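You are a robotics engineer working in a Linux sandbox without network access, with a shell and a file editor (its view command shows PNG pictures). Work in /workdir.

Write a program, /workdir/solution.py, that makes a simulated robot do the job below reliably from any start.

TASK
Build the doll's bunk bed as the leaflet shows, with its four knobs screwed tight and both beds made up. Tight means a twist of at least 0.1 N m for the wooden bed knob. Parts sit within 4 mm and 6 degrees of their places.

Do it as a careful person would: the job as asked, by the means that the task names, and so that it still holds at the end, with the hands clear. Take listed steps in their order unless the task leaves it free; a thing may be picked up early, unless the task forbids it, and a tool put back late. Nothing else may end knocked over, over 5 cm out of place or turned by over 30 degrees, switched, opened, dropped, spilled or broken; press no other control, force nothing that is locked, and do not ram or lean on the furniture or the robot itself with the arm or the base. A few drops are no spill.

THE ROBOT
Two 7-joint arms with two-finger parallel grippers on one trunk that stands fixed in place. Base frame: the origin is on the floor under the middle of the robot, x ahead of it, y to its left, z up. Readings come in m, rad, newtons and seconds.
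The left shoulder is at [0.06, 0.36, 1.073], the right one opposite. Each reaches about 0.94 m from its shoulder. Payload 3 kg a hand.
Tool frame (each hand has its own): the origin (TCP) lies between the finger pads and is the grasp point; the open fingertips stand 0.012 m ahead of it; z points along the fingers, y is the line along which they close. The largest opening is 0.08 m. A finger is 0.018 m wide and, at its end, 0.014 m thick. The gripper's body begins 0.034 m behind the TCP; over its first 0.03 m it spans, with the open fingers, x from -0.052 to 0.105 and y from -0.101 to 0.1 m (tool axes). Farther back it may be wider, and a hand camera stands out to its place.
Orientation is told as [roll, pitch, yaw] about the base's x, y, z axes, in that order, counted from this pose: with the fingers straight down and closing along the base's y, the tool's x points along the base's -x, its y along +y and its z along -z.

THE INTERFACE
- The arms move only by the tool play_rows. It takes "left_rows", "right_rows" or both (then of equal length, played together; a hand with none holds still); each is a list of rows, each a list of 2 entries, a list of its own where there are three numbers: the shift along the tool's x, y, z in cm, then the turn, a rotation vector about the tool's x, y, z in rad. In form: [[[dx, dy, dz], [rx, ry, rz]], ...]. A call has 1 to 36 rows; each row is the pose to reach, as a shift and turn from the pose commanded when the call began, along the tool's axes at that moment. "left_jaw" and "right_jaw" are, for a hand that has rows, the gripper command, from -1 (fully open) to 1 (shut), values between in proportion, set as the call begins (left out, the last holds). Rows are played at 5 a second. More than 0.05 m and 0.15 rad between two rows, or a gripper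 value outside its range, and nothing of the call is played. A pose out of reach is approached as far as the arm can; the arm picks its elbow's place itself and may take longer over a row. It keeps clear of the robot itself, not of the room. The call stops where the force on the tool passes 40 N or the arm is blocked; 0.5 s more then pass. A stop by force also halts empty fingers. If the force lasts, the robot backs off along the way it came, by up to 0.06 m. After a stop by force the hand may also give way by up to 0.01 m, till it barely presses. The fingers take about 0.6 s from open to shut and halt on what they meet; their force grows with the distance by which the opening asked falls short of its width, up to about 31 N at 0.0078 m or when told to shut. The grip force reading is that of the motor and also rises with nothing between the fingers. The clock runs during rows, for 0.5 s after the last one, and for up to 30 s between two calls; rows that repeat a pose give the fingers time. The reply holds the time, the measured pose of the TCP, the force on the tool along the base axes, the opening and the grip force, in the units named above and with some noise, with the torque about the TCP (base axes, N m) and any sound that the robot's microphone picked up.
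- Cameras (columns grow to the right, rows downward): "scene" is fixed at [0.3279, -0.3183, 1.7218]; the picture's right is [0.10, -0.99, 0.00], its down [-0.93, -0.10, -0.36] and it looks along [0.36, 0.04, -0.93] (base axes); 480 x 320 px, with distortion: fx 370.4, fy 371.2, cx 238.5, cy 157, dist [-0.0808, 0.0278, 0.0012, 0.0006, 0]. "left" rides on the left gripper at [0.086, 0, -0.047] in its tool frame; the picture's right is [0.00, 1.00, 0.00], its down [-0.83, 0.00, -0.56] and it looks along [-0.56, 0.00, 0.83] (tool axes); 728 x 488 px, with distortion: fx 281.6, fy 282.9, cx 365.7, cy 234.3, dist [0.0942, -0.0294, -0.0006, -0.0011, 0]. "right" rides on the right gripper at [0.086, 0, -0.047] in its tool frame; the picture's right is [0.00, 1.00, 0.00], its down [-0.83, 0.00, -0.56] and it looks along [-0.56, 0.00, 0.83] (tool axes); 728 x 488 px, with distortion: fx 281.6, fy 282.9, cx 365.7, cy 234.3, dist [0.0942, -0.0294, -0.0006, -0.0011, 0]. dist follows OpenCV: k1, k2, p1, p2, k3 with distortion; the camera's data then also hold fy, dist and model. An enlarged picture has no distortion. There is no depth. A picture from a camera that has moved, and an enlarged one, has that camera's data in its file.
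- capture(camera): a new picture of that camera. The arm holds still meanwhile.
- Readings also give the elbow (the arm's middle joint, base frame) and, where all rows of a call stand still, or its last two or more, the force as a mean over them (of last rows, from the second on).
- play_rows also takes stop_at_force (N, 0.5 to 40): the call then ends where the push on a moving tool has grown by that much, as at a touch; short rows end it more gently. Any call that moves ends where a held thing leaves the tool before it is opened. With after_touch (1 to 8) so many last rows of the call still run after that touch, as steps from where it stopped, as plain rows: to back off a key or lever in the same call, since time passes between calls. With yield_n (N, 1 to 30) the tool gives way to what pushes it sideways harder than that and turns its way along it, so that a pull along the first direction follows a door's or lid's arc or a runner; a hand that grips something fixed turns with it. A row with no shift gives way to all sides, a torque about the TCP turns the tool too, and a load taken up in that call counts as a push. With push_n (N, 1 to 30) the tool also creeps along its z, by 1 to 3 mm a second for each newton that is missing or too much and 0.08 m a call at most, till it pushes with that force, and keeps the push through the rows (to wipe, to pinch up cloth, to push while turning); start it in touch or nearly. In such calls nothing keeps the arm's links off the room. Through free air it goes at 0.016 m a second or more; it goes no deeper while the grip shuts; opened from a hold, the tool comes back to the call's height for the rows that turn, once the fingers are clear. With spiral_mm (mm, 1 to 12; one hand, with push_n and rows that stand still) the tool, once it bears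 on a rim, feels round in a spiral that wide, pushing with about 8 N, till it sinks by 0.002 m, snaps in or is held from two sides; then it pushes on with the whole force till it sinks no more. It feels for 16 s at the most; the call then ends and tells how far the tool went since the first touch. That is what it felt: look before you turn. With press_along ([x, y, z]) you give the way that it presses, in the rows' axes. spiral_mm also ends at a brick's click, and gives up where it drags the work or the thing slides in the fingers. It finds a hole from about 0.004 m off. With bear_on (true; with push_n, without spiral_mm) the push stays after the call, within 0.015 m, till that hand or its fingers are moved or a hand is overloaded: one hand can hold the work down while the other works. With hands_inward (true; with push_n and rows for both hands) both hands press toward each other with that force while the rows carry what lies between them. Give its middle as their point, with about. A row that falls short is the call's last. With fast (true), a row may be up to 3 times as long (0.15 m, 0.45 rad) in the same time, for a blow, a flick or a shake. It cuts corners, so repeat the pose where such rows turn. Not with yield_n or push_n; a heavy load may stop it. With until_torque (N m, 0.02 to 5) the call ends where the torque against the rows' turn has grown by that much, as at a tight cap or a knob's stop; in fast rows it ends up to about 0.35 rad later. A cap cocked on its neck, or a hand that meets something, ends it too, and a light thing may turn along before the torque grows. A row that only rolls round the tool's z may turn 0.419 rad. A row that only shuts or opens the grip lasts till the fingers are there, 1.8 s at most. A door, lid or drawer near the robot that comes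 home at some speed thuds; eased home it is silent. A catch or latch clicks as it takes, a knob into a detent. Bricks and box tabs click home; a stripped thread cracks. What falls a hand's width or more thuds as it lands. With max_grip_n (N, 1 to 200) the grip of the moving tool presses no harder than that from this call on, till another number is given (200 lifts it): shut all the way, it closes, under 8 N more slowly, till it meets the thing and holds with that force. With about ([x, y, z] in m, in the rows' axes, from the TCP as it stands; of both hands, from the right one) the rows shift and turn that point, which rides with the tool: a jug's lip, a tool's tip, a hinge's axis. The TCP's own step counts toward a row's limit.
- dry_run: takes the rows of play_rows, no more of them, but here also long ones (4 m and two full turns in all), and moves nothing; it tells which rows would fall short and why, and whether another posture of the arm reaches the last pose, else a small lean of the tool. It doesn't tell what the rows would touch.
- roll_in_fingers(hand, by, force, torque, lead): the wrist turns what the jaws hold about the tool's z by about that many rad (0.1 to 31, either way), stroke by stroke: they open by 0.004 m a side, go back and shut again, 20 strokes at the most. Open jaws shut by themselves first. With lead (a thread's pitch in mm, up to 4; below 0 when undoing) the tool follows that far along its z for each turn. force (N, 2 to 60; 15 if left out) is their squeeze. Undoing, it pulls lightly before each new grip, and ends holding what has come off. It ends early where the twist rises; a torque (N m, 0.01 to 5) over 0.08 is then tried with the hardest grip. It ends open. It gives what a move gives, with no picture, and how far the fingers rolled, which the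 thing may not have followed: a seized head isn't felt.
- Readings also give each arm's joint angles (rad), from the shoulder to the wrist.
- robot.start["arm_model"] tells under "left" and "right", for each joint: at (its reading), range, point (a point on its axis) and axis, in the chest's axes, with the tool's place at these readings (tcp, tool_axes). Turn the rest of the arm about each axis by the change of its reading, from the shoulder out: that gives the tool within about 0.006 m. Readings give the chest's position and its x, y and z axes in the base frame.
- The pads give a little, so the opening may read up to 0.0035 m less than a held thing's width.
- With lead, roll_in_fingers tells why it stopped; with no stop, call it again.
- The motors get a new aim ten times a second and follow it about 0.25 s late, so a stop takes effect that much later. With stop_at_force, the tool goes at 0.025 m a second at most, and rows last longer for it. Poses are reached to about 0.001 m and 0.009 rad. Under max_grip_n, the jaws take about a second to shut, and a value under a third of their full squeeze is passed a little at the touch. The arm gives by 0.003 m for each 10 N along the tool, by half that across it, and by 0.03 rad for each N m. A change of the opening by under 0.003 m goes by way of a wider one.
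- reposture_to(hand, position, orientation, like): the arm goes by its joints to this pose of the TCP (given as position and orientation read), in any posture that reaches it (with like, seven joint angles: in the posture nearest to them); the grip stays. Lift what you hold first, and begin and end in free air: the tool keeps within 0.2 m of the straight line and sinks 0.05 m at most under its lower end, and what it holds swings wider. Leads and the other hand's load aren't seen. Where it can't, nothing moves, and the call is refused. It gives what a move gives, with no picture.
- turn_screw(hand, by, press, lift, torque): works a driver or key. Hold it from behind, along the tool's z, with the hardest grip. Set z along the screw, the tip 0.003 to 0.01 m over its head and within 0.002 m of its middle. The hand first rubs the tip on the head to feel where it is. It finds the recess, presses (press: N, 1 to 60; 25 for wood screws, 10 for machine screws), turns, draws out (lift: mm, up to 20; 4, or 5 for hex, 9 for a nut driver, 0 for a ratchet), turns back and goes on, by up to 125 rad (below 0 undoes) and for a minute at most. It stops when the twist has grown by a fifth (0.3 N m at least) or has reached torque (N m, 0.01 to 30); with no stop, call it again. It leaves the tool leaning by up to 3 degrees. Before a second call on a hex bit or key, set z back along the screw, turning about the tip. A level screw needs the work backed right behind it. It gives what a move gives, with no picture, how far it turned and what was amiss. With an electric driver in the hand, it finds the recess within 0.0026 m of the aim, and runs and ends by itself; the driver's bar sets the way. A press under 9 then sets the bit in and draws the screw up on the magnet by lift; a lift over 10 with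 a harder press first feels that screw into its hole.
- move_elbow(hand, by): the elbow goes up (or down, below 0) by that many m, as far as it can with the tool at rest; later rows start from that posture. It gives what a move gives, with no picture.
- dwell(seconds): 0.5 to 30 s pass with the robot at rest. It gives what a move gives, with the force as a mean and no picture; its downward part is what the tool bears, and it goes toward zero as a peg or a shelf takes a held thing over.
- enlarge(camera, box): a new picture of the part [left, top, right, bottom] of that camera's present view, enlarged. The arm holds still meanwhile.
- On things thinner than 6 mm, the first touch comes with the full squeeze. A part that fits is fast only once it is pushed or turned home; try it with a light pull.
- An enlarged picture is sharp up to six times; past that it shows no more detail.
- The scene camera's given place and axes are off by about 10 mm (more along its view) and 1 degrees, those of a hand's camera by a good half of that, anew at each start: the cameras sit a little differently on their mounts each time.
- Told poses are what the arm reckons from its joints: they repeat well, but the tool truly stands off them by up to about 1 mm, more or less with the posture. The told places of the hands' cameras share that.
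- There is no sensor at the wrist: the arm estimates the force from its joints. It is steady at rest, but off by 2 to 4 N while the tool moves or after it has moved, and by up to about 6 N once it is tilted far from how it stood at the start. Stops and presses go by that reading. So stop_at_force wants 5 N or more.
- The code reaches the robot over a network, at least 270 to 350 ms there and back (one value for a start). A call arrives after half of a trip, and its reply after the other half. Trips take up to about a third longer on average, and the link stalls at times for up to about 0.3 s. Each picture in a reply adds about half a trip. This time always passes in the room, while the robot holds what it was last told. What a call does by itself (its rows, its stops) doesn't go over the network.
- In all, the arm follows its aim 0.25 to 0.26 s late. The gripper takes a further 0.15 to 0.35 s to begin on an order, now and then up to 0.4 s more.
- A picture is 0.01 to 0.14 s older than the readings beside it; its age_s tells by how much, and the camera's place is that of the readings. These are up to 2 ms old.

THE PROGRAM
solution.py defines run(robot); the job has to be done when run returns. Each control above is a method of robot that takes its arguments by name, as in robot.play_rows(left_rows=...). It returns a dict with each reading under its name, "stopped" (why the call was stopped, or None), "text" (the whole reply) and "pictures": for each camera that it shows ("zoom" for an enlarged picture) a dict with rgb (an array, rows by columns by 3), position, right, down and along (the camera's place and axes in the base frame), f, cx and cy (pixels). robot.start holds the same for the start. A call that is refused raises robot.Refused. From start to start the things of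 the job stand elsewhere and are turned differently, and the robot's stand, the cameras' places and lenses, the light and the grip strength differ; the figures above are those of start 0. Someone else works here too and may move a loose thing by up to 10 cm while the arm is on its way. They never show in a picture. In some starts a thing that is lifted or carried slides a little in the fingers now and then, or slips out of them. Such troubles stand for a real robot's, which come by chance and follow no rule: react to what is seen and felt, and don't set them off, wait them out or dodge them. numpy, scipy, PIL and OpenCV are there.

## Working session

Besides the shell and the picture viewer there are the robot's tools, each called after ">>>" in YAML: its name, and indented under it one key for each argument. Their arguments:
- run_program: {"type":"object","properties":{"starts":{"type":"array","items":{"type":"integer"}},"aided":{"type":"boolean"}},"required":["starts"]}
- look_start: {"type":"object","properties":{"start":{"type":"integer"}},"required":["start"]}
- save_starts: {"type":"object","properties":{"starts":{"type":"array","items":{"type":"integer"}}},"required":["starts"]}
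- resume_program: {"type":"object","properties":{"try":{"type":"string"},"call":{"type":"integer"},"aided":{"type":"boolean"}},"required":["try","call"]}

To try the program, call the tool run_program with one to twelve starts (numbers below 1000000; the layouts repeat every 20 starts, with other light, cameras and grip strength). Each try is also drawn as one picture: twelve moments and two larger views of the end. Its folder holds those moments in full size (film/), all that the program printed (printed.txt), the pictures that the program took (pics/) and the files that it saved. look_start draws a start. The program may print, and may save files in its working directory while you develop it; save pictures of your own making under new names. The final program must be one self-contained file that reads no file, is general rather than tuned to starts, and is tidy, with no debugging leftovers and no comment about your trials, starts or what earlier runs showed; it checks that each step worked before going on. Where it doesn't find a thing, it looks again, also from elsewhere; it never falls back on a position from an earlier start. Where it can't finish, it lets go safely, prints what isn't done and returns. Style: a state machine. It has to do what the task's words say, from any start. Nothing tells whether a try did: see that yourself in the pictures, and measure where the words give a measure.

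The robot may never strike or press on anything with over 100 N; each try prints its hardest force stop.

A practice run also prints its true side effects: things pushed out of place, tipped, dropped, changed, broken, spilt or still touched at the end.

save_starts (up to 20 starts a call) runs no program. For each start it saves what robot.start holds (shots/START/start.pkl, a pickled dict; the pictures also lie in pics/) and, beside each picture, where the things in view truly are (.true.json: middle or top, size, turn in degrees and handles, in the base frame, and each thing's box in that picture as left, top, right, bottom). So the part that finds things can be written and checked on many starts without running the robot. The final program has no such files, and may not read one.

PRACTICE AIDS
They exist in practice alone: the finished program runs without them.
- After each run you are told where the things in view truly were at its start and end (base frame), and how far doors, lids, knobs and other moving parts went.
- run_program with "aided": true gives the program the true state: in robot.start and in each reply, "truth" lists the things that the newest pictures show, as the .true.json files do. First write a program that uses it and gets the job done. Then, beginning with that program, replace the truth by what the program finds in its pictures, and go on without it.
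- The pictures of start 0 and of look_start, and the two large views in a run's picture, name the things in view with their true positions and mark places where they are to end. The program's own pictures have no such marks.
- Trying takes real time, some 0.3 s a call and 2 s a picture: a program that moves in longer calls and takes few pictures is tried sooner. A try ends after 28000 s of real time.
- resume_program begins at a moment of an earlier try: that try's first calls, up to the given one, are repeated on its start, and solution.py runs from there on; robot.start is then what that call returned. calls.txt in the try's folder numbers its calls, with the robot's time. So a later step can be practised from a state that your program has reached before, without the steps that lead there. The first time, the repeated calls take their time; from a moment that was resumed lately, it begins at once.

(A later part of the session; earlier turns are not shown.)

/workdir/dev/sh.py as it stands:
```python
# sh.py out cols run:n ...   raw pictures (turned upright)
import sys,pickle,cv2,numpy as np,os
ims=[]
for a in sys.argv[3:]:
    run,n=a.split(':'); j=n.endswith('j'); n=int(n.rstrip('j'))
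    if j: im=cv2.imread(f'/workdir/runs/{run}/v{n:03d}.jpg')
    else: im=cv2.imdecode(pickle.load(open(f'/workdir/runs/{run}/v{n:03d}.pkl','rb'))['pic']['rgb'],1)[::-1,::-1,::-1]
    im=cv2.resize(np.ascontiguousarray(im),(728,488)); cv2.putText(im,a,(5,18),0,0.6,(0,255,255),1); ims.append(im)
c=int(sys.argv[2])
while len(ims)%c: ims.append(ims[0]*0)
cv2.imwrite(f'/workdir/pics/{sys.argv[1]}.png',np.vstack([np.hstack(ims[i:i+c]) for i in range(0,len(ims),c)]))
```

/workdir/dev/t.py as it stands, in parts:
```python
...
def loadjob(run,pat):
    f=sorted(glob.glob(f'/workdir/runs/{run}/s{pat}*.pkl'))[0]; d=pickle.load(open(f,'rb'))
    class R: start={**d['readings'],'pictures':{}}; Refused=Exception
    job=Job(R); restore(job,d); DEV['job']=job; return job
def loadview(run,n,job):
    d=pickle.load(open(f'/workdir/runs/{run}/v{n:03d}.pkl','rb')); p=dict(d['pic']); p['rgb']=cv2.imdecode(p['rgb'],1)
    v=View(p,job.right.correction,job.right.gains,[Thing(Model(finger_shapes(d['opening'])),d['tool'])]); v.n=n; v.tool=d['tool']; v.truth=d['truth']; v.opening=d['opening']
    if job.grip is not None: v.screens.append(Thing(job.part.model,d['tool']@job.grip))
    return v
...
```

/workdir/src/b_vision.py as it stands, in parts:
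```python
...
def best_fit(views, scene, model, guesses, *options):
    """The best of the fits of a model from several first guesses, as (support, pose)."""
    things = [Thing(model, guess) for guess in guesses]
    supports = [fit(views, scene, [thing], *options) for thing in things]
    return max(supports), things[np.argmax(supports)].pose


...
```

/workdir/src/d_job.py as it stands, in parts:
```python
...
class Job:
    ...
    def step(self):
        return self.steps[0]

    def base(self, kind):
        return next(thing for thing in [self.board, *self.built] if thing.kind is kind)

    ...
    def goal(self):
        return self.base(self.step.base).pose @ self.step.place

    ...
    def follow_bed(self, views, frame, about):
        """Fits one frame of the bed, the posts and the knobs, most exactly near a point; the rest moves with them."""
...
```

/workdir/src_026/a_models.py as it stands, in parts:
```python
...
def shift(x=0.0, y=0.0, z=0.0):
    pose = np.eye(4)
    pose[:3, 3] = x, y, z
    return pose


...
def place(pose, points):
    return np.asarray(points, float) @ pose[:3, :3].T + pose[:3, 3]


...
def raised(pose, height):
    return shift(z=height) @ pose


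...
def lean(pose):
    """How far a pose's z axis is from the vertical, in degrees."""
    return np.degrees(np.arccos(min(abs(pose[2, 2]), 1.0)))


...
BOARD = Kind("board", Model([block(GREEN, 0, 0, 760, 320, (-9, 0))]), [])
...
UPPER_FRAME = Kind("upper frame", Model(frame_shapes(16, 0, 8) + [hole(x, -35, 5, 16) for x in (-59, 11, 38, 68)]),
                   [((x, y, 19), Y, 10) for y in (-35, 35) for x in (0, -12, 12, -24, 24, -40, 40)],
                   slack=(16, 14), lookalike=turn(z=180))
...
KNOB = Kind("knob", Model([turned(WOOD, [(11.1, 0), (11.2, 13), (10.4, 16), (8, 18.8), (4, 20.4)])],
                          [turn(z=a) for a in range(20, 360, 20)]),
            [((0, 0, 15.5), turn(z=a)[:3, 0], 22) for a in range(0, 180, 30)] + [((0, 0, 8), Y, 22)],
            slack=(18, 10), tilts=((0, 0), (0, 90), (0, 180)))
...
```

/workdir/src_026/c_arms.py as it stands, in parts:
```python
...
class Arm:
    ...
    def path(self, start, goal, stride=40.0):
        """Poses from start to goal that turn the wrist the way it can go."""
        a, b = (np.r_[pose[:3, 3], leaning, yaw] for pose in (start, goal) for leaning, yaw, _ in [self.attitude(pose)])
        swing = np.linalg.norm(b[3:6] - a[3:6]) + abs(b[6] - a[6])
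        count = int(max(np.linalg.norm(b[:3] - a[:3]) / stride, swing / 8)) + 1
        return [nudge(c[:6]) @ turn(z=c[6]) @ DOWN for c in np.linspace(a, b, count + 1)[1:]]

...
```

>>> resume_program:
  try: "026_start79"
  call: 217
  aided: true

```text
start 79: the program ran to its end; ended at 519 s after 19 calls; force stops 0; side effects: db knob4 is still touched; picture: runs/027_start79/film.png
truly, at the start (base frame, m): upper bunk frame middle [0.898, -0.34, 0.737], turned -45.0 degrees; bed post middle [0.488, 0.099, 0.788], turned -45.0 degrees; bed post middle [0.53, 0.056, 0.788], turned -45.0 degrees; bed post middle [0.573, 0.014, 0.788], turned -45.0 degrees; bed post middle [0.615, -0.028, 0.788], turned -45.0 degrees; doll mattress middle [0.795, -0.393, 0.74], turned -45.0 degrees; blue doll pillow middle [0.885, -0.482, 0.737], turned -45.0 degrees; doll mattress middle [0.728, -0.46, 0.74], turned -45.0 degrees; purple doll pillow middle [0.818, -0.55, 0.737], turned -45.0 degrees; guard rail middle [0.467, -0.156, 0.749], turned -45.0 degrees; bunk ladder middle [0.368, -0.064, 0.798], turned -45.0 degrees; wooden bed knob middle [0.438, 0.049, 0.739], turned -45.0 degrees; wooden bed knob middle [0.481, 0.007, 0.739], turned -45.0 degrees; wooden bed knob middle [0.523, -0.035, 0.739], turned -45.0 degrees; wooden bed knob middle [0.566, -0.078, 0.739], turned -45.0 degrees; lower bunk frame middle [0.668, -0.202, 0.749], turned -45.0 degrees
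truly, at the end (base frame, m): upper bunk frame middle [0.717, -0.164, 0.855], turned -8.0 degrees; bed post middle [0.623, -0.19, 0.817], turned -11.0 degrees; bed post middle [0.799, -0.214, 0.811], turned -8.0 degrees; bed post middle [0.633, -0.114, 0.817], turned 0.0 degrees; bed post middle [0.81, -0.139, 0.811], turned -8.0 degrees; doll mattress middle [0.715, -0.165, 0.764], turned -8.0 degrees; blue doll pillow middle [0.659, -0.158, 0.785], turned -8.0 degrees; doll mattress middle [0.728, -0.46, 0.74], turned -45.0 degrees; purple doll pillow middle [0.818, -0.55, 0.737], turned -45.0 degrees; guard rail middle [0.467, -0.156, 0.749], turned -45.0 degrees; bunk ladder middle [0.368, -0.064, 0.798], turned -45.0 degrees; wooden bed knob middle [0.438, 0.049, 0.739], turned -45.0 degrees; wooden bed knob middle [0.481, 0.007, 0.739], turned -45.0 degrees; wooden bed knob middle [0.625, -0.19, 0.877], turned -152.0 degrees; wooden bed knob middle [0.634, -0.114, 0.883], turned 111.0 degrees; lower bunk frame middle [0.715, -0.164, 0.752], turned -8.0 degrees
start v 218 tool 152.7 [('upper', 123.0, 0), ('post', 82.0, 0), ('knob', 147.0, 1)] [-0.5, -1.5, 8.6]
lifted 6 v 221 tool 159.3 [('upper', 127.0, 4), ('post', 88.0, 0), ('knob', 153.0, 0)] [1.3, -1.8, -0.5]
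back v 223 tool 152.8 [('upper', 123.0, 0), ('post', 82.0, 0), ('knob', 147.0, 0)] [-0.6, -2.5, 1.9]
back 14, lifted v 226 tool 158.1 [('upper', 126.0, 2), ('post', 87.0, 1), ('knob', 153.0, 1)] [-0.2, -1.4, -1.0]
back v 228 tool 152.9 [('upper', 123.0, 0), ('post', 82.0, 1), ('knob', 147.0, 1)] [-1.5, -0.8, 3.4]
back 34, lifted v 231 tool 155.4 [('upper', 125.0, 1), ('post', 85.0, 1), ('knob', 150.0, 0)] [0.4, -1.0, -0.7]
back v 233 tool 152.7 [('upper', 123.0, 0), ('post', 82.0, 0), ('knob', 148.0, 0)] [-0.6, -1.7, -0.3]
back 64, lifted v 236 tool 159.0 [('upper', 126.0, 2), ('post', 88.0, 1), ('knob', 154.0, 1)] [-1.2, -2.0, -1.9]
t 518.1 calls 236 cpu 1
```

```bash
cd /workdir; python dev/sh.py m1 2 027_start79:218 027_start79:221; cat > dev/k1.py <<'E'
exec(open('/workdir/dev/t.py').read())
PULL=6
def rise(job,v):
    frame=job.base(UPPER_FRAME); corner=job.goal[:3,3]; others=[t for t in job.scene if t is not frame]; out=[]
    for g in (frame.pose,raised(frame.pose,PULL)):
        s,p=best_fit([v],others,frame.model,[g],(0.5,0.5,1,3,3,0.5),2.5,shift(*corner))
        out.append('%.2f rise %.1f tilt %.1f'%(s,place(p,job.step.place[:3,3])[2]-corner[2],lean(p)))
    return ' | '.join(out)
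if __name__=='__main__':
  job=loadjob('026_start79','217_recover')
  print(job.follow_bed([loadview('027_start79',218,job)],job.base(UPPER_FRAME),job.goal[:3,3]))
  for n in (218,221,223,226): print(n,rise(job,loadview('027_start79',n,job)))
  for f in sorted(glob.glob('/workdir/runs/026_*/s*_seat.pkl'))+sorted(glob.glob('/workdir/runs/025_start6[4-8]/s*_seat.pkl')):
    run=f.split('/')[-2]; n=os.path.basename(f)[1:4]; job=loadjob(run,n+'_seat')
    if job.step.kind is KNOB and job.step.base is not BOARD and os.path.exists(f'/workdir/runs/{run}/v{n}.pkl'): print(run[-2:],n,rise(job,loadview(run,int(n),job)))
E
python dev/k1.py
```

```text
0.9129186602870814
218 0.89 rise -0.2 tilt 0.1 | 0.85 rise 2.6 tilt 1.0
221 0.68 rise 2.5 tilt 2.6 | 0.90 rise 6.9 tilt 4.5
223 0.90 rise -0.3 tilt 0.3 | 0.85 rise 3.0 tilt 1.1
226 0.90 rise 5.0 tilt 1.5 | 0.92 rise 6.6 tilt 2.0
76 188 0.88 rise 0.3 tilt 0.6 | 0.87 rise 1.0 tilt 0.8
76 212 0.90 rise -0.1 tilt 0.1 | 0.89 rise 1.4 tilt 0.5
76 236 0.95 rise -0.2 tilt 0.2 | 0.41 rise 7.1 tilt 0.7
76 260 0.79 rise -0.3 tilt 0.3 | 0.46 rise 5.9 tilt 1.4
77 163 0.83 rise -0.1 tilt 0.6 | 0.78 rise 1.7 tilt 1.1
77 187 0.88 rise -0.1 tilt 0.1 | 0.79 rise 1.4 tilt 1.5
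77 211 0.95 rise -0.1 tilt 0.1 | 0.37 rise 7.0 tilt 0.6
77 235 0.86 rise -0.1 tilt 0.1 | 0.48 rise 6.0 tilt 1.5
78 227 0.87 rise -0.2 tilt 0.7 | 0.87 rise 0.7 tilt 0.5
78 252 0.93 rise -0.4 tilt 0.2 | 0.86 rise 1.4 tilt 0.9
78 276 0.92 rise 0.1 tilt 0.2 | 0.45 rise 3.0 tilt 3.9
78 300 0.93 rise -0.1 tilt 0.2 | 0.51 rise 4.9 tilt 1.2
79 191 0.87 rise 0.1 tilt 0.9 | 0.86 rise 1.0 tilt 1.0
79 215 0.92 rise -0.1 tilt 0.0 | 0.86 rise 1.7 tilt 0.8
80 191 0.87 rise 0.1 tilt 0.7 | 0.87 rise 0.8 tilt 0.9
80 215 0.92 rise -0.1 tilt 0.1 | 0.91 rise 1.7 tilt 0.7
80 240 0.94 rise -0.4 tilt 0.2 | 0.49 rise 2.1 tilt 3.4
80 264 0.94 rise -0.3 tilt 0.2 | 0.52 rise 5.2 tilt 1.5
81 198 0.87 rise -0.1 tilt 0.5 | 0.88 rise 0.9 tilt 0.7
81 222 0.92 rise -0.2 tilt 0.2 | 0.88 rise 1.7 tilt 1.2
81 246 0.92 rise 0.1 tilt 0.2 | 0.90 rise 1.5 tilt 0.6
81 270 0.94 rise -0.0 tilt 0.0 | 0.76 rise 4.8 tilt 1.8
82 166 0.85 rise -0.1 tilt 0.7 | 0.85 rise 0.6 tilt 0.7
82 191 0.88 rise -0.2 tilt 0.2 | 0.84 rise 1.6 tilt 1.1
83 166 0.89 rise 0.0 tilt 0.7 | 0.89 rise 0.8 tilt 0.9
83 190 0.88 rise 0.2 tilt 0.0 | 0.77 rise 2.4 tilt 1.3
83 214 0.93 rise -0.4 tilt 0.2 | 0.43 rise 6.9 tilt 0.6
83 238 0.92 rise -0.5 tilt 0.3 | 0.47 rise 6.1 tilt 1.6
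85 171 0.89 rise 0.1 tilt 0.6 | 0.89 rise 0.8 tilt 0.8
85 185 0.90 rise 0.1 tilt 0.6 | 0.90 rise 0.8 tilt 0.8
85 209 0.91 rise -0.1 tilt 0.1 | 0.84 rise 1.5 tilt 0.9
85 233 0.93 rise -0.0 tilt 0.2 | 0.38 rise 5.3 tilt 2.1
85 257 0.89 rise -0.1 tilt 0.3 | 0.50 rise 6.0 tilt 1.4
86 169 0.85 rise -0.3 tilt 0.9 | 0.84 rise 0.7 tilt 0.8
86 194 0.89 rise -0.3 tilt 0.4 | 0.89 rise 1.5 tilt 0.5
86 218 0.93 rise 0.5 tilt 0.2 | 0.52 rise 1.7 tilt 3.3
86 230 0.94 rise 0.5 tilt 0.2 | 0.52 rise 1.6 tilt 3.2
86 254 0.71 rise 0.1 tilt 0.2 | 0.41 rise 5.6 tilt 1.5
87 165 0.87 rise -0.2 tilt 0.6 | 0.87 rise 0.8 tilt 0.7
87 189 0.89 rise 0.0 tilt 0.1 | 0.77 rise 2.5 tilt 1.5
87 213 0.93 rise 0.2 tilt 0.3 | 0.48 rise 2.6 tilt 3.7
87 237 0.91 rise 0.0 tilt 0.1 | 0.41 rise 6.0 tilt 1.7
64 181 0.89 rise -0.3 tilt 0.8 | 0.88 rise 0.6 tilt 0.7
64 205 0.89 rise -0.2 tilt 0.3 | 0.81 rise 1.3 tilt 0.9
64 229 0.93 rise -0.1 tilt 0.1 | 0.42 rise 2.1 tilt 3.6
64 242 0.94 rise 0.1 tilt 0.0 | 0.45 rise 2.1 tilt 3.6
64 266 0.89 rise -0.0 tilt 0.1 | 0.51 rise 5.0 tilt 2.0
65 169 0.88 rise 0.1 tilt 0.9 | 0.88 rise 0.8 tilt 1.0
65 184 0.88 rise 0.1 tilt 0.9 | 0.88 rise 0.7 tilt 1.0
65 208 0.88 rise 0.1 tilt 0.2 | 0.82 rise 1.6 tilt 0.8
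65 232 0.94 rise -0.4 tilt 0.2 | 0.47 rise 1.4 tilt 3.7
65 257 0.94 rise 0.1 tilt 0.2 | 0.60 rise 5.8 tilt 1.5
65 271 0.92 rise -0.3 tilt 0.4 | 0.70 rise 5.8 tilt 2.0
66 170 0.90 rise 0.1 tilt 0.6 | 0.90 rise 0.8 tilt 0.8
66 194 0.88 rise -0.1 tilt 0.1 | 0.79 rise 1.5 tilt 1.3
66 218 0.93 rise -0.1 tilt 0.2 | 0.38 rise 6.0 tilt 1.6
66 244 0.90 rise -0.2 tilt 0.1 | 0.50 rise 5.5 tilt 1.3
67 189 0.86 rise 0.1 tilt 0.6 | 0.85 rise 1.0 tilt 0.7
67 213 0.92 rise -0.1 tilt 0.1 | 0.92 rise 1.5 tilt 0.6
67 238 0.93 rise -0.0 tilt 0.1 | 0.49 rise 2.2 tilt 3.4
67 251 0.91 rise 0.0 tilt 0.4 | 0.48 rise 2.6 tilt 3.5
67 275 0.94 rise -0.2 tilt 0.4 | 0.45 rise 5.6 tilt 1.4
68 170 0.89 rise -0.3 tilt 0.8 | 0.88 rise 0.4 tilt 0.8
68 194 0.89 rise -0.1 tilt 0.2 | 0.83 rise 1.9 tilt 0.8
68 219 0.94 rise -0.1 tilt 0.2 | 0.46 rise 1.9 tilt 3.4
68 243 0.92 rise 0.0 tilt 0.1 | 0.49 rise 5.4 tilt 2.3
68 256 0.94 rise -0.1 tilt 0.3 | 0.47 rise 5.9 tilt 1.7
```

View /workdir/pics/m1.png

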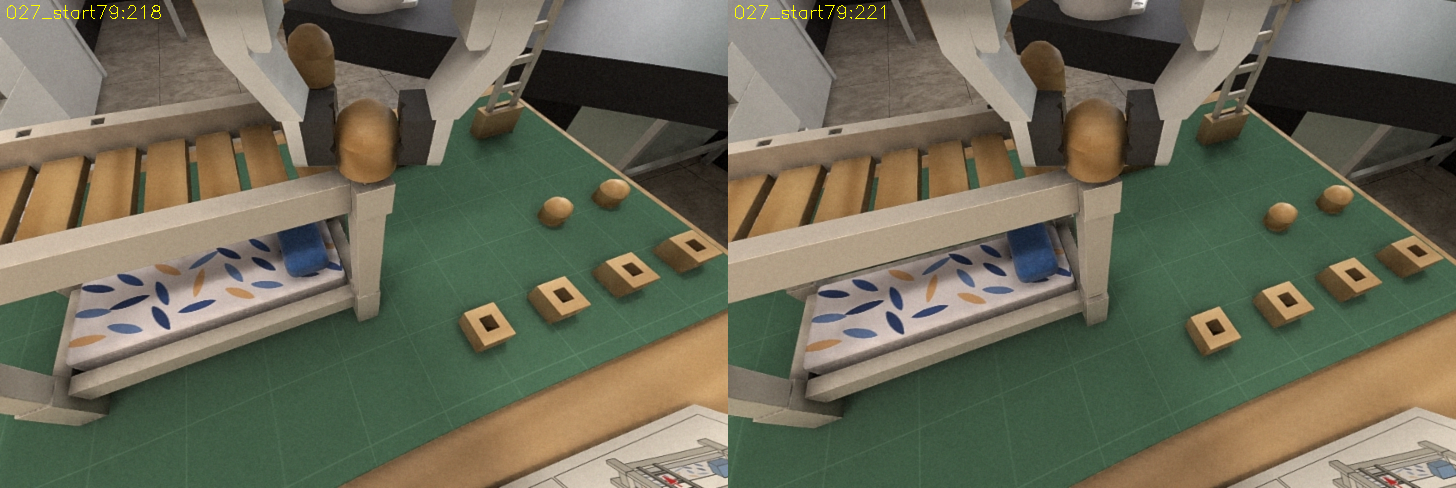

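```bash
cd /workdir && wc -l src/* && cat src/d_job.py
```

```text
  338 src/a_models.py
  524 src/b_vision.py
  341 src/c_arms.py
  648 src/d_job.py
  124 src/z_dev.py
 1975 total


# ---------------------------------------------------------------- the job

STROKE_SINK = THREAD_PITCH * STROKE / 360
FREE_STROKES = 6
KNOB_OPENING = 32
KNOB_SEAT, KNOB_RUN_DOWN = 16, 2.5
LIGHT_SQUEEZE, FIRM_SQUEEZE = 8, 28
BACK_TURN = 140
POST_PLAY = 5.5
TIGHT = 0.13
MOST_TRIES = 9
# how a part may sit in the fingers: as taken, slid down, or slid and turned; each as first guesses and a freedom
SLIDES = [([(0, 0, 0)], (1, 0.6, 1, 0.3, 1, 0.5)),
          ([(0, z, 0) for z in (-4, 3, 7, 12)], (1, 0.6, 4, 0.3, 1, 0.5)),
          ([(x, z, a) for x in (-5, 0, 5) for z in (0, 7) for a in (-8, 8)], (4, 0.6, 4, 0.3, 6, 0.5))]


class Job:
    """The state machine: each state is a method that does one thing and returns the next state."""

    def __init__(self, robot):
        readings = dict(robot.start)
        self.left, self.right = Arm(robot, "left", readings), Arm(robot, "right", readings)
        self.first_pictures = list(robot.start["pictures"].values())
        self.board = None
        self.holders, self.loose, self.built = [], [], []
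        self.steps = list(LEAFLET)
        self.placed, self.slack_knobs = [], []      # both as (part, step)
        self.part = None        # the part of the present step
        self.move = None        # the plan for it
        self.grip = None        # its pose in the tool frame while it is held
        self.tries = 0

    def run(self):
        state = self.find_board
        while state:
            try:
                state = state()
            except Trouble as trouble:
                print(f"{state.__name__}: {trouble}")
                self.tries += 1
                state = None if state == self.give_up else self.recover if self.tries < MOST_TRIES else self.give_up

    # -- what is known

    @property
    def standing(self):
        """Everything on the board."""
        return self.holders + self.built + self.loose

    @property
    def scene(self):
        return [self.board, *self.standing]

    @property
    def step(self):
        return self.steps[0]

    def base(self, kind):
        return next(thing for thing in [self.board, *self.built] if thing.kind is kind)

    @property
    def goal(self):
        return self.base(self.step.base).pose @ self.step.place

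    def candidates(self):
        """The loose parts that would do for the next step, the nearest to the bed first."""
        kind = next(step.kind for step in self.steps if step.base is not BOARD)
        return sorted((part for part in self.loose if part.kind is kind),
                      key=lambda part: difference(part.pose, self.built[0].pose)[0])

    # -- moving about

    def travel(self, arm, goal, gap=15, opening=None):
        """Goes up, across and down to the goal, or to as near above it as leaves a gap to everything."""
        points = hand_points(max(arm.opening, opening or 0))
        if self.grip is not None and arm is self.right:
            points = np.vstack([points, place(self.grip, self.part.model.points)])
        relief, start = Relief(self.board, self.standing), arm.pose
        end = raised(goal, max(0, gap - arm.clearance(relief, goal, points, wide=True)))
        height = max(pose[2, 3] + 15 - arm.clearance(relief, pose, points, wide=True)
                     for pose in [start, *arm.path(start, end, 15)])
        arm.move(*(raised(pose, max(0, height - pose[2, 3])) for pose in (start, end)), end, opening=opening)

    def rise(self, arm, gap=25):
        self.travel(arm, arm.pose, gap)

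    def park(self, arm):
        home = tool_pose(arm.shoulder + (290, 90 * arm.outward, 30), 0)
        if difference(arm.pose, home)[0] > 10:
            arm.move(raised(arm.pose, max(0, home[2, 3] - 40 - arm.pose[2, 3])), home)
        if arm.twisted:
            arm.untwist()

    def viewpoint(self, target, distance, yaw, slope):
        """A pose for looking at a point, drawn in as far as the arm needs it; the yaw counts from the board's length."""
        arm = self.right
        pose = looking_at(target, distance, heading(self.board.pose[:3, 0]) + yaw, slope)
        nearer = (shift(*(pull * unit(arm.shoulder - pose[:3, 3]))) @ pose for pull in range(0, 150, 10))
        return next((near for near in nearer if arm.reaches(near) and arm.reaches(raised(near, 40))), pose)

    def look_from(self, target, distance, yaw, slope):
        """A picture of a point of the board."""
        self.travel(self.right, self.viewpoint(place(self.board.pose, target), distance, yaw, slope))
        return self.look()

    def look(self):
        view = self.right.look()
        if self.grip is not None:
            view.screens.append(Thing(self.part.model, self.right.pose @ self.grip))
        return view

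    def overview(self, veer=0):
        if self.right.twisted:
            self.park(self.right)
        places = sorted((-230, 0, 190), key=lambda x: np.linalg.norm(place(self.board.pose, (x, 0, 0))
                                                                     - self.right.pose[:3, 3]))
        return [self.look_from((x, 40, 0), 390, 90 + veer, 72) for x in sorted(places, reverse=bool(places[0] > 0))]

    def bed_views(self):
        corners = np.vstack([thing.corners for thing in self.built])
        middle = place(inverse(self.board.pose), (corners.min(0) + corners.max(0)) / 2)
        return [self.right.zoom(self.look_from(middle, 300, yaw, 56), corners) for yaw in (45, 130)]

    def views_around(self, part, enlarged=False):
        """Pictures of a part's place from as far to either side as the arm can go, and from between."""
        arm, middle = self.right, place(part.pose, part.model.middle)
        poses = list(filter(arm.reaches, (self.viewpoint(middle, 240, yaw, 64) for yaw in range(-30, 211, 15))))
        views = []
        for pose in poses[::max(1, (len(poses) - 1) // 2)][:3]:
            self.travel(arm, pose)
            views.append(arm.zoom(self.look(), part.corners) if enlarged else self.look())
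        return views

    # -- keeping track of things

    def follow_bed(self, views, frame, about):
        """Fits one frame of the bed, the posts and the knobs, most exactly near a point; the rest moves with them."""
        self.move_bed(shift(z=self.board.pose[2, 3] - self.built[0].pose[2, 3]))
        rigid = [frame] + [thing for thing in self.built if thing.kind in (POST, KNOB)]
        before = [thing.pose for thing in rigid]
        support, change = 0, np.eye(4)
        for reach in (3, 9):
            if support < 0.75:
                better = fit(views, self.scene, rigid, (reach + 1, reach + 1, 0.4, 0, 0, 2), reach, shift(*about))
                if better > support + 0.05:
                    support, change = better, frame.pose @ inverse(before[0])
                for thing, pose in zip(rigid, before):
                    thing.pose = pose
        if support > 0.55:
            self.move_bed(change)
        return support

    def move_bed(self, change):
        for thing in self.built:
            thing.pose = change @ thing.pose

    def locate_bed(self, views):
        """Fits the bed where it was or else seeks it; returns whether it shows."""
        frame = self.built[0]
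        in_place = self.follow_bed(views, frame, frame.pose[:3, 3])
        if in_place >= 0.75:
            return True
        rest = [thing for thing in self.scene if thing not in self.built]
        plan = Plan(views, self.board.pose, BOARD_HALF - 40)
        facing = heading((inverse(self.board.pose) @ frame.pose)[:3, 0])
        _, support, pose = best_match(views, rest, merged(self.built, frame.pose), plan,
                                      headings=(facing - 90, facing + 90))
        if support > max(in_place, 0.6):
            self.move_bed(pose @ inverse(frame.pose))
        return max(in_place, support) > 0.6

    def check_bed(self, views):
        if not self.locate_bed(views):
            raise Trouble("the bed is not to be seen")

    def follow_part(self, views, part):
        """Fits a loose part about where it was, whichever way round it is."""
        with_holder = [part, part.holder] if part.holder else [part]
        support = fit(views, self.scene, with_holder, (5, 5, part.model.radius / 60, 0, 0, 5), reach=4)
        if part.kind.lookalike is not None:
            others = [thing for thing in self.scene if thing is not part]
            rivals = [Thing(part.model, pose) for pose in (part.pose, part.pose @ part.kind.lookalike)]
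            same, turned_round = (fit(views, others, [rival], (1, 1, 0, 0, 0, 1), reach=1.5) for rival in rivals)
            if turned_round > same + 0.015:
                part.pose = rivals[1].pose
                support = fit(views, self.scene, with_holder, (3, 3, 0, 0, 0, 3))
        return support

    def find_in_holder(self, views, kind, plan):
        """The holder in which a part of this kind stands that is not yet known, or None."""
        holders = [holder for holder in self.holders if holder.model is kind.holder]
        for holder in holders:
            if not any(part.holder is holder for part in self.loose):
                part = Thing(kind.model, raised(holder.pose, kind.in_holder))
                if fit(views, self.scene, [part], (1, 1, 1, 1, 1, 2)) > 0.82:
                    return holder
        if kind.holder and len(holders) < sum(step.kind is kind for step in LEAFLET):
            pair = merged([Thing(kind.holder, np.eye(4)), Thing(kind.model, shift(z=kind.in_holder))], np.eye(4))
            quality, _, pose = best_match(views, self.scene, pair, plan, headings=(0, 360 / len(kind.model.twins)))
            if quality > 0.36:
                self.holders.append(Thing(kind.holder, pose))
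                return self.holders[-1]
        return None

    def find_part(self, views, kind):
        """Adds the best match for a part of this kind to the loose parts; returns whether there was one."""
        plan = Plan(views, self.board.pose, BOARD_HALF, self.standing)
        holder = self.find_in_holder(views, kind, plan)
        pose = raised(holder.pose, kind.in_holder) if holder else find_lying(views, self.scene, kind, plan)
        if pose is None:
            return False
        part = Thing(kind.model, pose, kind, holder)
        if kind is MATTRESS:
            flipped = Thing(kind.model, pose @ flip(2 * kind.model.middle[2]), kind)
            part = max(part, flipped, key=lambda side: patterning(views, self.scene, side))
        self.loose.append(part)
        self.follow_part(views, part)
        return True

    def missing(self, kind):
        wanted = sum(step.kind is kind and step.base is not BOARD for step in self.steps)
        return wanted - sum(part.kind is kind for part in self.loose)

    def take_stock(self, views):
        """Checks each loose part and the bed in views of the whole board, and seeks those that are not in place."""
        self.locate_bed(views)
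        for part in list(self.loose):
            if self.follow_part(views, part) < (0.55 if part.holder else 0.8):
                self.loose.remove(part)
        known = list(self.loose)
        for kind in (UPPER_FRAME, MATTRESS, BLUE_PILLOW, PURPLE_PILLOW, GUARD_RAIL, POST, LADDER, KNOB):
            for _ in range(self.missing(kind)):
                if not self.find_part(views, kind):
                    break
        self.check_bed(views)
        for knob in [part for part in self.loose if part.kind is KNOB and part not in known]:
            if self.part or knob.pose[2, 2] < 0.99:
                self.look_closely(knob)

    def look_closely(self, knob):
        """Finds a knob anew in enlarged pictures, as only they show which way up it lies."""
        views = self.views_around(knob, enlarged=True)
        if views:
            self.loose.remove(knob)
            self.find_part(views, KNOB)

    def follow_held(self, views):
        """Fits the held part in the fingers; it counts as slid only where that fits clearly better."""
        tool = self.right.pose
        plumb = tool @ turn(y=np.degrees(np.arctan2(-tool[2, 0], -tool[2, 2])))
        for view in views:
            view.screens.pop()
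        support, pose = -1, None
        for guesses, freedom in SLIDES if self.part.model.radius > 30 else SLIDES[:2]:
            if support > 0.93:
                break
            slid = [plumb @ shift(x, 0, z) @ turn(y=angle) @ inverse(plumb) @ tool @ self.grip for x, z, angle in guesses]
            better, other = best_fit(views, self.scene, self.part.model, slid, freedom, 3, plumb)
            if better > support + 0.2 * (1 - support) + 0.04:
                support, pose = better, other
        for view in views:
            view.screens.append(Thing(self.part.model, pose))
        self.part.pose, self.grip = pose, inverse(tool) @ pose
        return support

    def still_held(self):
        if not self.right.holds(self.move.width):
            raise Trouble(f"the {self.part.kind.name} slipped out of the fingers")

    # -- states: getting to know the board

    def find_board(self):
        self.park(self.left)
        views = [View(picture) for picture in self.first_pictures]
        for yaw in (None, -30, 30, 0):
            if yaw is not None:
                self.right.move(tool_pose(self.right.shoulder + (380, 100, 60), yaw, 10))
                views += [self.right.look(), View(self.right.call("capture", camera="scene")["pictures"]["scene"])]
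            score, pose = search_board(views)
            if score > 0.6:
                self.board = Thing(BOARD.model, pose, BOARD)
                return self.calibrate_camera
        raise Trouble("the green board is not to be seen")

    def calibrate_camera(self):
        """Finds how the camera sits on the hand, from the lower frame as seen from several sides."""
        veer = (0, 15, -15)[self.tries % 3]
        views = self.overview(veer)
        levels = [raised(self.board.pose, height) for height in (-25, 0, 25, 50)]
        _, self.board.pose = best_fit(views, [], BOARD.model, levels, (50, 50, 50, 0, 0, 10), 30)
        plan = Plan(views, self.board.pose, BOARD_HALF - 40)
        _, support, pose = best_match(views, [self.board], LOWER_FRAME.model, plan, headings=(-90, 90),
                                      freedom=(20, 20, 5, 0, 0, 10))
        if support < 0.4:
            raise Trouble("the lower frame is not to be seen")
        frame = Thing(LOWER_FRAME.model, pose, LOWER_FRAME)
        middle = place(inverse(self.board.pose) @ pose, (0, 0, 30))
        close = [self.right.zoom(self.look_from(middle, 245, yaw + veer, slope), frame.corners)
                 for yaw, slope in ((150, 60), (90, 75), (10, 56))]
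        guesses = [pose @ shift(x, y) for x in (-12, 0, 12) for y in (-10, 0, 10)]
        sightings = []
        for view in views + close:
            support, seen = best_fit([view], [self.board], frame.model, guesses, (20, 20, 20, 2, 2, 5), 5)
< truncated lines 314-346 >
...elf, part, without=None):
        relief = Relief(self.board, [thing for thing in self.standing if thing not in (part, without)])
        return plan_route(self.right, relief, part.kind, part.pose, self.goal, upright=part.kind is KNOB)

    def choose(self):
        self.steps = [step for step in self.steps if step.base is not BOARD]
        if self.right.twisted:
            self.park(self.right)
        if self.slack_knobs and self.step.kind is not KNOB:
            return self.tighten_knobs
        if not self.steps:
            return self.inspect
        if not self.candidates():
            return self.survey
        for part in self.candidates():
            route = self.route(part)
            if route:
                return self.begin(part, *route)
        return self.clear_way

    def clear_way(self):
        """Sets aside a loose part that leaves the fingers no room at the one that is needed."""
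        for part, other in itertools.product(self.candidates(), self.loose):
            near = difference(part.pose, other.pose)[0] < part.model.radius + other.model.radius + 40
            if other is not part and near and not other.holder and self.route(part, without=other):
                relief = Relief(self.board, [thing for thing in self.standing if thing is not other])
                for aside in Relief(self.board, self.standing).set_downs(other.kind):
                    route = plan_set_down(self.right, relief, other.kind, other.pose, aside)
                    if route:
                        return self.begin(other, *route)
        raise Trouble(f"there is no way to take the {self.step.kind.name}")

    def begin(self, part, move, end):
        self.part, self.move = part, move
        if not np.allclose(end, self.goal):
            self.steps.insert(0, Step(part.kind, BOARD, inverse(self.board.pose) @ end))
        return self.approach

    def approach(self):
        """Goes over the part and looks whether it is still there."""
        part, expected = self.part, self.part.pose
        self.travel(self.right, part.pose @ self.move.hold @ self.move.skew @ BACK_OFF, 28, self.move.opening)
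        if self.follow_part([self.look()], part) < (0.55 if part.holder or self.tries else 0.8):
            raise Trouble(f"the {part.kind.name} is not where it was")
        distance, angle = difference(expected, part.pose)
        return self.grasp if distance < 6 and angle < 6 else self.choose

    def grasp(self):
        arm, part = self.right, self.part
        pick = part.pose @ self.move.hold @ self.move.skew
        behind = pick @ BACK_OFF
        arm.move(raised(behind, max(0, arm.pose[2, 3] - behind[2, 3] - 10)))
        if arm.feel_to(behind, pick) and difference(arm.pose, pick)[0] > 3:
            raise Trouble(f"the fingers met something over the {part.kind.name}")
        arm.set_fingers(0, max_grip_n=part.kind.squeeze)
        if abs(arm.opening - self.move.width + 0.7) > 2.5:
            self.let_go(self.move.opening)
            raise Trouble(f"the fingers missed the {part.kind.name}")
        grip = self.move.skew @ inverse(arm.pose) @ part.pose
        self.grip = shift(y=-place(grip, self.move.point)[1]) @ grip
        self.loose.remove(part)
        part.holder = None
        arm.move(raised(arm.pose, 30), stride=10)
        return self.carry

    def let_go(self, opening):
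        arm = self.right
        arm.set_fingers(opening)
        self.grip = None
        if lean(arm.pose) > 10:
            arm.move(arm.pose @ BACK_OFF, stride=4)

    def put_pose(self, height=0.0):
        """The tool's pose that has the held part at its goal, or some height above it."""
        return raised(self.goal @ self.move.twin @ inverse(self.grip), height)

    def carry(self):
        self.still_held()
        aside = self.step.stand_off * (-1 if self.move.point[1] > 0 else 1) * self.goal[:3, 1]
        self.travel(self.right, shift(*aside) @ self.put_pose(self.step.depth + 6), gap=8)
        return self.align

    def align(self):
        """Brings the part just over its place, by looking at both in the same picture."""
        arm, step = self.right, self.step
        for _ in range(4):
            self.still_held()
            views = [self.look()]
            self.follow_held(views)
            if step.base is not BOARD:
                if self.follow_bed(views, self.base(step.base), self.goal[:3, 3]) < 0.65 - 0.1 * self.tries:
                    raise Trouble("the bed is not where it was")
            over = self.put_pose(step.depth + 6)
            distance, angle = difference(arm.pose, over)
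            if distance < 5 and angle < 3:
                return self.seat
            height = max(arm.pose[2, 3] - over[2, 3], 0)
            arm.move(raised(over, height), stride=15)
            if height > 2 and arm.feel_to(over):
                raise Trouble(f"the {self.part.kind.name} met something over its place")
            if step.stand_off:
                return self.seat
        raise Trouble(f"the {self.part.kind.name} does not come to rest over its place")

    def seat(self):
        arm, step = self.right, self.step
        room = arm.clearance(Relief(self.board, self.standing), self.put_pose(), hand_points(self.move.parting))
        short = np.clip(FINGER_GAP + 1 - room, 0, step.kind.fall)
        over, home = self.put_pose(step.depth + 3), self.put_pose(-3 if step.pegged and not short else short)
        arm.follow(arm.path(arm.aim, over, 2.0) + arm.path(over, home, 4.0), stop_at_force=6)
        screwed = step.kind is KNOB and step.base is not BOARD      # feeling round would only drag its post along
        for feeling_round in [{}] if screwed else [{}, {"spiral_mm": 4 if self.tries else 2.5}]:
            if step.pegged and arm.pose[2, 3] > self.put_pose(short + 2.4)[2, 3]:
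                arm.press(9, rows=10, **feeling_round)
        self.still_held()
        if arm.pose[2, 3] > self.put_pose(max(short + 2.6, step.depth / 2))[2, 3]:
            raise Trouble(f"the {step.kind.name} does not go in")
        return self.run_down if screwed else self.release

    def run_down(self):
        """Screws the knob most of the way down, which takes too little twist to move the bed."""
        arm = self.right
        arm.roll(arm.attitude(arm.pose)[2] + STROKE / 2, STROKE_SINK + 0.5)
        for _ in range(FREE_STROKES - 1):
            arm.roll(-STROKE, wait=3, lift=self.goal[2, 3] + 15 - arm.pose[2, 3], opening=KNOB_OPENING)
            if arm.roll(STROKE, STROKE_SINK, wait=3, opening=0):
                break
            self.still_held()
        return self.release

    def release(self):
        part = self.part
        part.pose = self.goal @ self.move.twin
        (self.loose if self.step.base is BOARD else self.built).append(part)
        self.let_go(self.move.parting)
        self.rise(self.right)
        if self.step.base is not BOARD:
            return self.check
        self.loose.remove(part)
        self.tries += 1
        return self.survey if self.tries < MOST_TRIES else self.give_up

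    def sits_right(self, views, part, step):
        """Fits a part that was put in its place; a pegged one that is near enough counts as being there exactly."""
        goal = raised(self.base(step.base).pose @ step.place, -KNOB_RUN_DOWN * (part.kind is KNOB))
        part.pose = expected = min((goal @ twin for twin in part.model.twins),
                                   key=lambda pose: difference(pose, part.pose)[1])
        freedom, reach = ((1, 1, 2, 1, 1, 3), 3) if step.pegged else ((5, 5, 3, 3, 3, 5), 6)
        support = fit(views, self.scene, [part], freedom, reach)
        distance, angle = difference(expected, part.pose)
        if support < 0.55 or distance > (4.5 if part.kind is KNOB else 3) or angle > 4:
            return False
        if step.pegged:
            part.pose = expected
        return True

    def take_back(self, part):
        self.built.remove(part)
        self.loose.append(part)
        self.part = part
        raise Trouble(f"the {part.kind.name} does not sit right")

    def check(self):
        """Looks whether the part sits as it should, and if it seems not to, again from farther off."""
        part, step = self.part, self.step
        views = [self.look()]
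        if self.follow_bed(views, self.base(step.base), part.pose[:3, 3]) < 0.55 or not self.sits_right(views, part, step):
            views = self.bed_views()
            self.check_bed(views)
            if not self.sits_right(views, part, step):
                self.take_back(part)
        if part.kind is KNOB:
            self.slack_knobs.append((part, step))
        self.placed.append((part, self.steps.pop(0)))
        self.tries = 0
        return self.choose

    def inspect(self):
        """Looks at the finished bed from two sides; what is out of place on the top bunk is done again."""
        views = self.bed_views()
        self.check_bed(views)
        for part, step in self.placed[::-1]:
            if step.base is UPPER_FRAME and part.kind is not KNOB and not self.sits_right(views, part, step):
                self.placed.remove((part, step))
                self.steps.append(step)
                self.take_back(part)
        return self.finish

    # -- states: tightening

    def hold_bed(self, arm, end):
        """Presses on the rail at the head end (-1) or the foot end (1), leaning away from the other hand."""
        frame = self.base(UPPER_FRAME)
        self.travel(self.right, self.right.upright(place(frame.pose, (130, 0, 70)), 90))
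        if self.follow_bed([self.look()], frame, frame.pose[:3, 3]) < 0.6:
            raise Trouble("the bed is not where it was")
        touch = frame.pose @ tool_pose((84.7 * end, 0, 29.6), 90 + 90 * end, -32)
        self.travel(arm, touch, 10, opening=0)
        if not arm.feel_to(raised(touch, -6), force=6) or difference(arm.pose, touch)[0] > 5:
            raise Trouble(f"the {arm.side} hand does not feel the bed")
        arm.press(10, rows=6, bear_on=True)

    def take_knob(self, arm, point, wrist, squeeze):
        """Lets go of a knob, turns the wrist back and grips it anew."""
        arm.roll(arm.attitude(arm.pose)[2] - wrist, wait=3, lift=2, opening=KNOB_OPENING)
        arm.move(arm.upright(point, wrist))
        arm.set_fingers(0, max_grip_n=squeeze)
        if abs(arm.opening - 21.3) > 2.5:
            raise Trouble("the fingers missed a knob")

    def tighten(self, arm, knob, step):
        """Screws a knob down till the lightly shut fingers slip, and then tight.

        On its way down it drags its post round as far as the socket lets it. So it is backed off once, which drags
        the post the other way; the post is set square, and pressed down while the knob is tightened.
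        """
        frame = self.base(UPPER_FRAME)
        over_seat = *step.place[:2, 3], KNOB_SEAT + 17.5
        self.travel(arm, arm.upright(place(frame.pose, over_seat), STROKE / 2), 10, KNOB_OPENING + 6)
        if arm is self.right:
            self.follow_bed([self.look()], frame, place(frame.pose, over_seat))
        point = place(frame.pose, over_seat)
        grip = arm.upright(point, STROKE / 2)
        arm.move(raised(grip, arm.pose[2, 3] - grip[2, 3] - 4))
        if arm.feel_to(grip) and difference(arm.pose, grip)[0] > 3:
            raise Trouble("the fingers met something over a knob")
        for strokes in (4, 2, 2):
            for _ in range(strokes):
                self.take_knob(arm, point, STROKE / 2, LIGHT_SQUEEZE)
                arm.roll(STROKE, STROKE_SINK)
            self.take_knob(arm, point, -20, FIRM_SQUEEZE)
            arm.roll(-BACK_TURN, -1.2, stride=8)
            arm.roll(POST_PLAY, stride=2.1)
            arm.play([(0, 0, 5.5, 0, 0, 0)])
            arm.roll(BACK_TURN + 30, stride=8)
            self.take_knob(arm, point, 0, FIRM_SQUEEZE)
            if arm.test_twist(TIGHT, FIRM_SQUEEZE):
                knob.pose = frame.pose @ shift(*step.place[:2, 3], KNOB_SEAT)
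                return
        raise Trouble("a knob does not get tight")

    def tighten_knobs(self):
        """One hand keeps the bed from turning while the other tightens the two knobs at the far end."""
        for worker, helper, end in ((self.right, self.left, 1), (self.left, self.right, -1)):
            knobs = [(knob, step) for knob, step in self.slack_knobs if step.place[0, 3] * end > 0]
            if not knobs:
                continue
            try:
                self.hold_bed(helper, -end)
                for knob, step in knobs:
                    self.tighten(worker, knob, step)
                    self.slack_knobs.remove((knob, step))
            finally:
                worker.set_fingers(KNOB_OPENING)
                self.rise(worker)
                self.rise(helper)
        self.park(self.left)
        self.tries = 0
        return self.choose

    # -- states: trouble, and the end

    def recover(self):
        arm = self.right
        if not self.built:
            return self.find_board
        if self.grip is not None and arm.holds(self.move.width):
            self.rise(arm)
            self.check_bed(self.overview())
            return self.carry
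        if self.grip is not None:
            below = Relief(self.board, self.standing).gap(arm.pose @ self.grip, self.part.model.points)
            self.part.pose, self.grip = raised(arm.pose @ self.grip, -max(below, 0)), None
        arm.set_fingers(min(arm.opening + 8, 80))
        self.rise(arm)
        self.park(self.left)
        return self.survey

    def put_down(self):
        """Lowers the held part on to a free place, or if the arm gets to none, on to what is under it."""
        arm = self.right
        corners = place(arm.pose @ self.grip, self.part.model.corners)
        foot = *corners.mean(0)[:2], corners[:, 2].min()
        for spot in Relief(self.board, self.standing).free_places(5):
            down = shift(*(spot[:3, 3] - foot)) @ arm.pose
            if arm.reaches(down) and arm.reaches(raised(down, 100)):
                with suppress(Trouble):
                    self.travel(arm, down)
                break
        height = place(arm.pose @ self.grip, self.part.model.corners)[:, 2].min() - self.board.pose[2, 3]
        arm.feel_to(raised(arm.pose, -height), force=6)
        self.let_go(self.move.opening)

    def give_up(self):
        print("Not done:", ", ".join([step.kind.name for step in self.steps if step.base is not BOARD]
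                                     + ["tightening a knob"] * len(self.slack_knobs) or ["the last check"]))
        if self.grip is not None and self.right.holds(self.move.width):
            with suppress(Trouble):
                self.put_down()
        for arm in (self.left, self.right):
            with suppress(Trouble):
                self.park(arm)

    def finish(self):
        self.park(self.right)
        print("The bunk bed is built.")


def run(robot):
    Job(robot).run()
```

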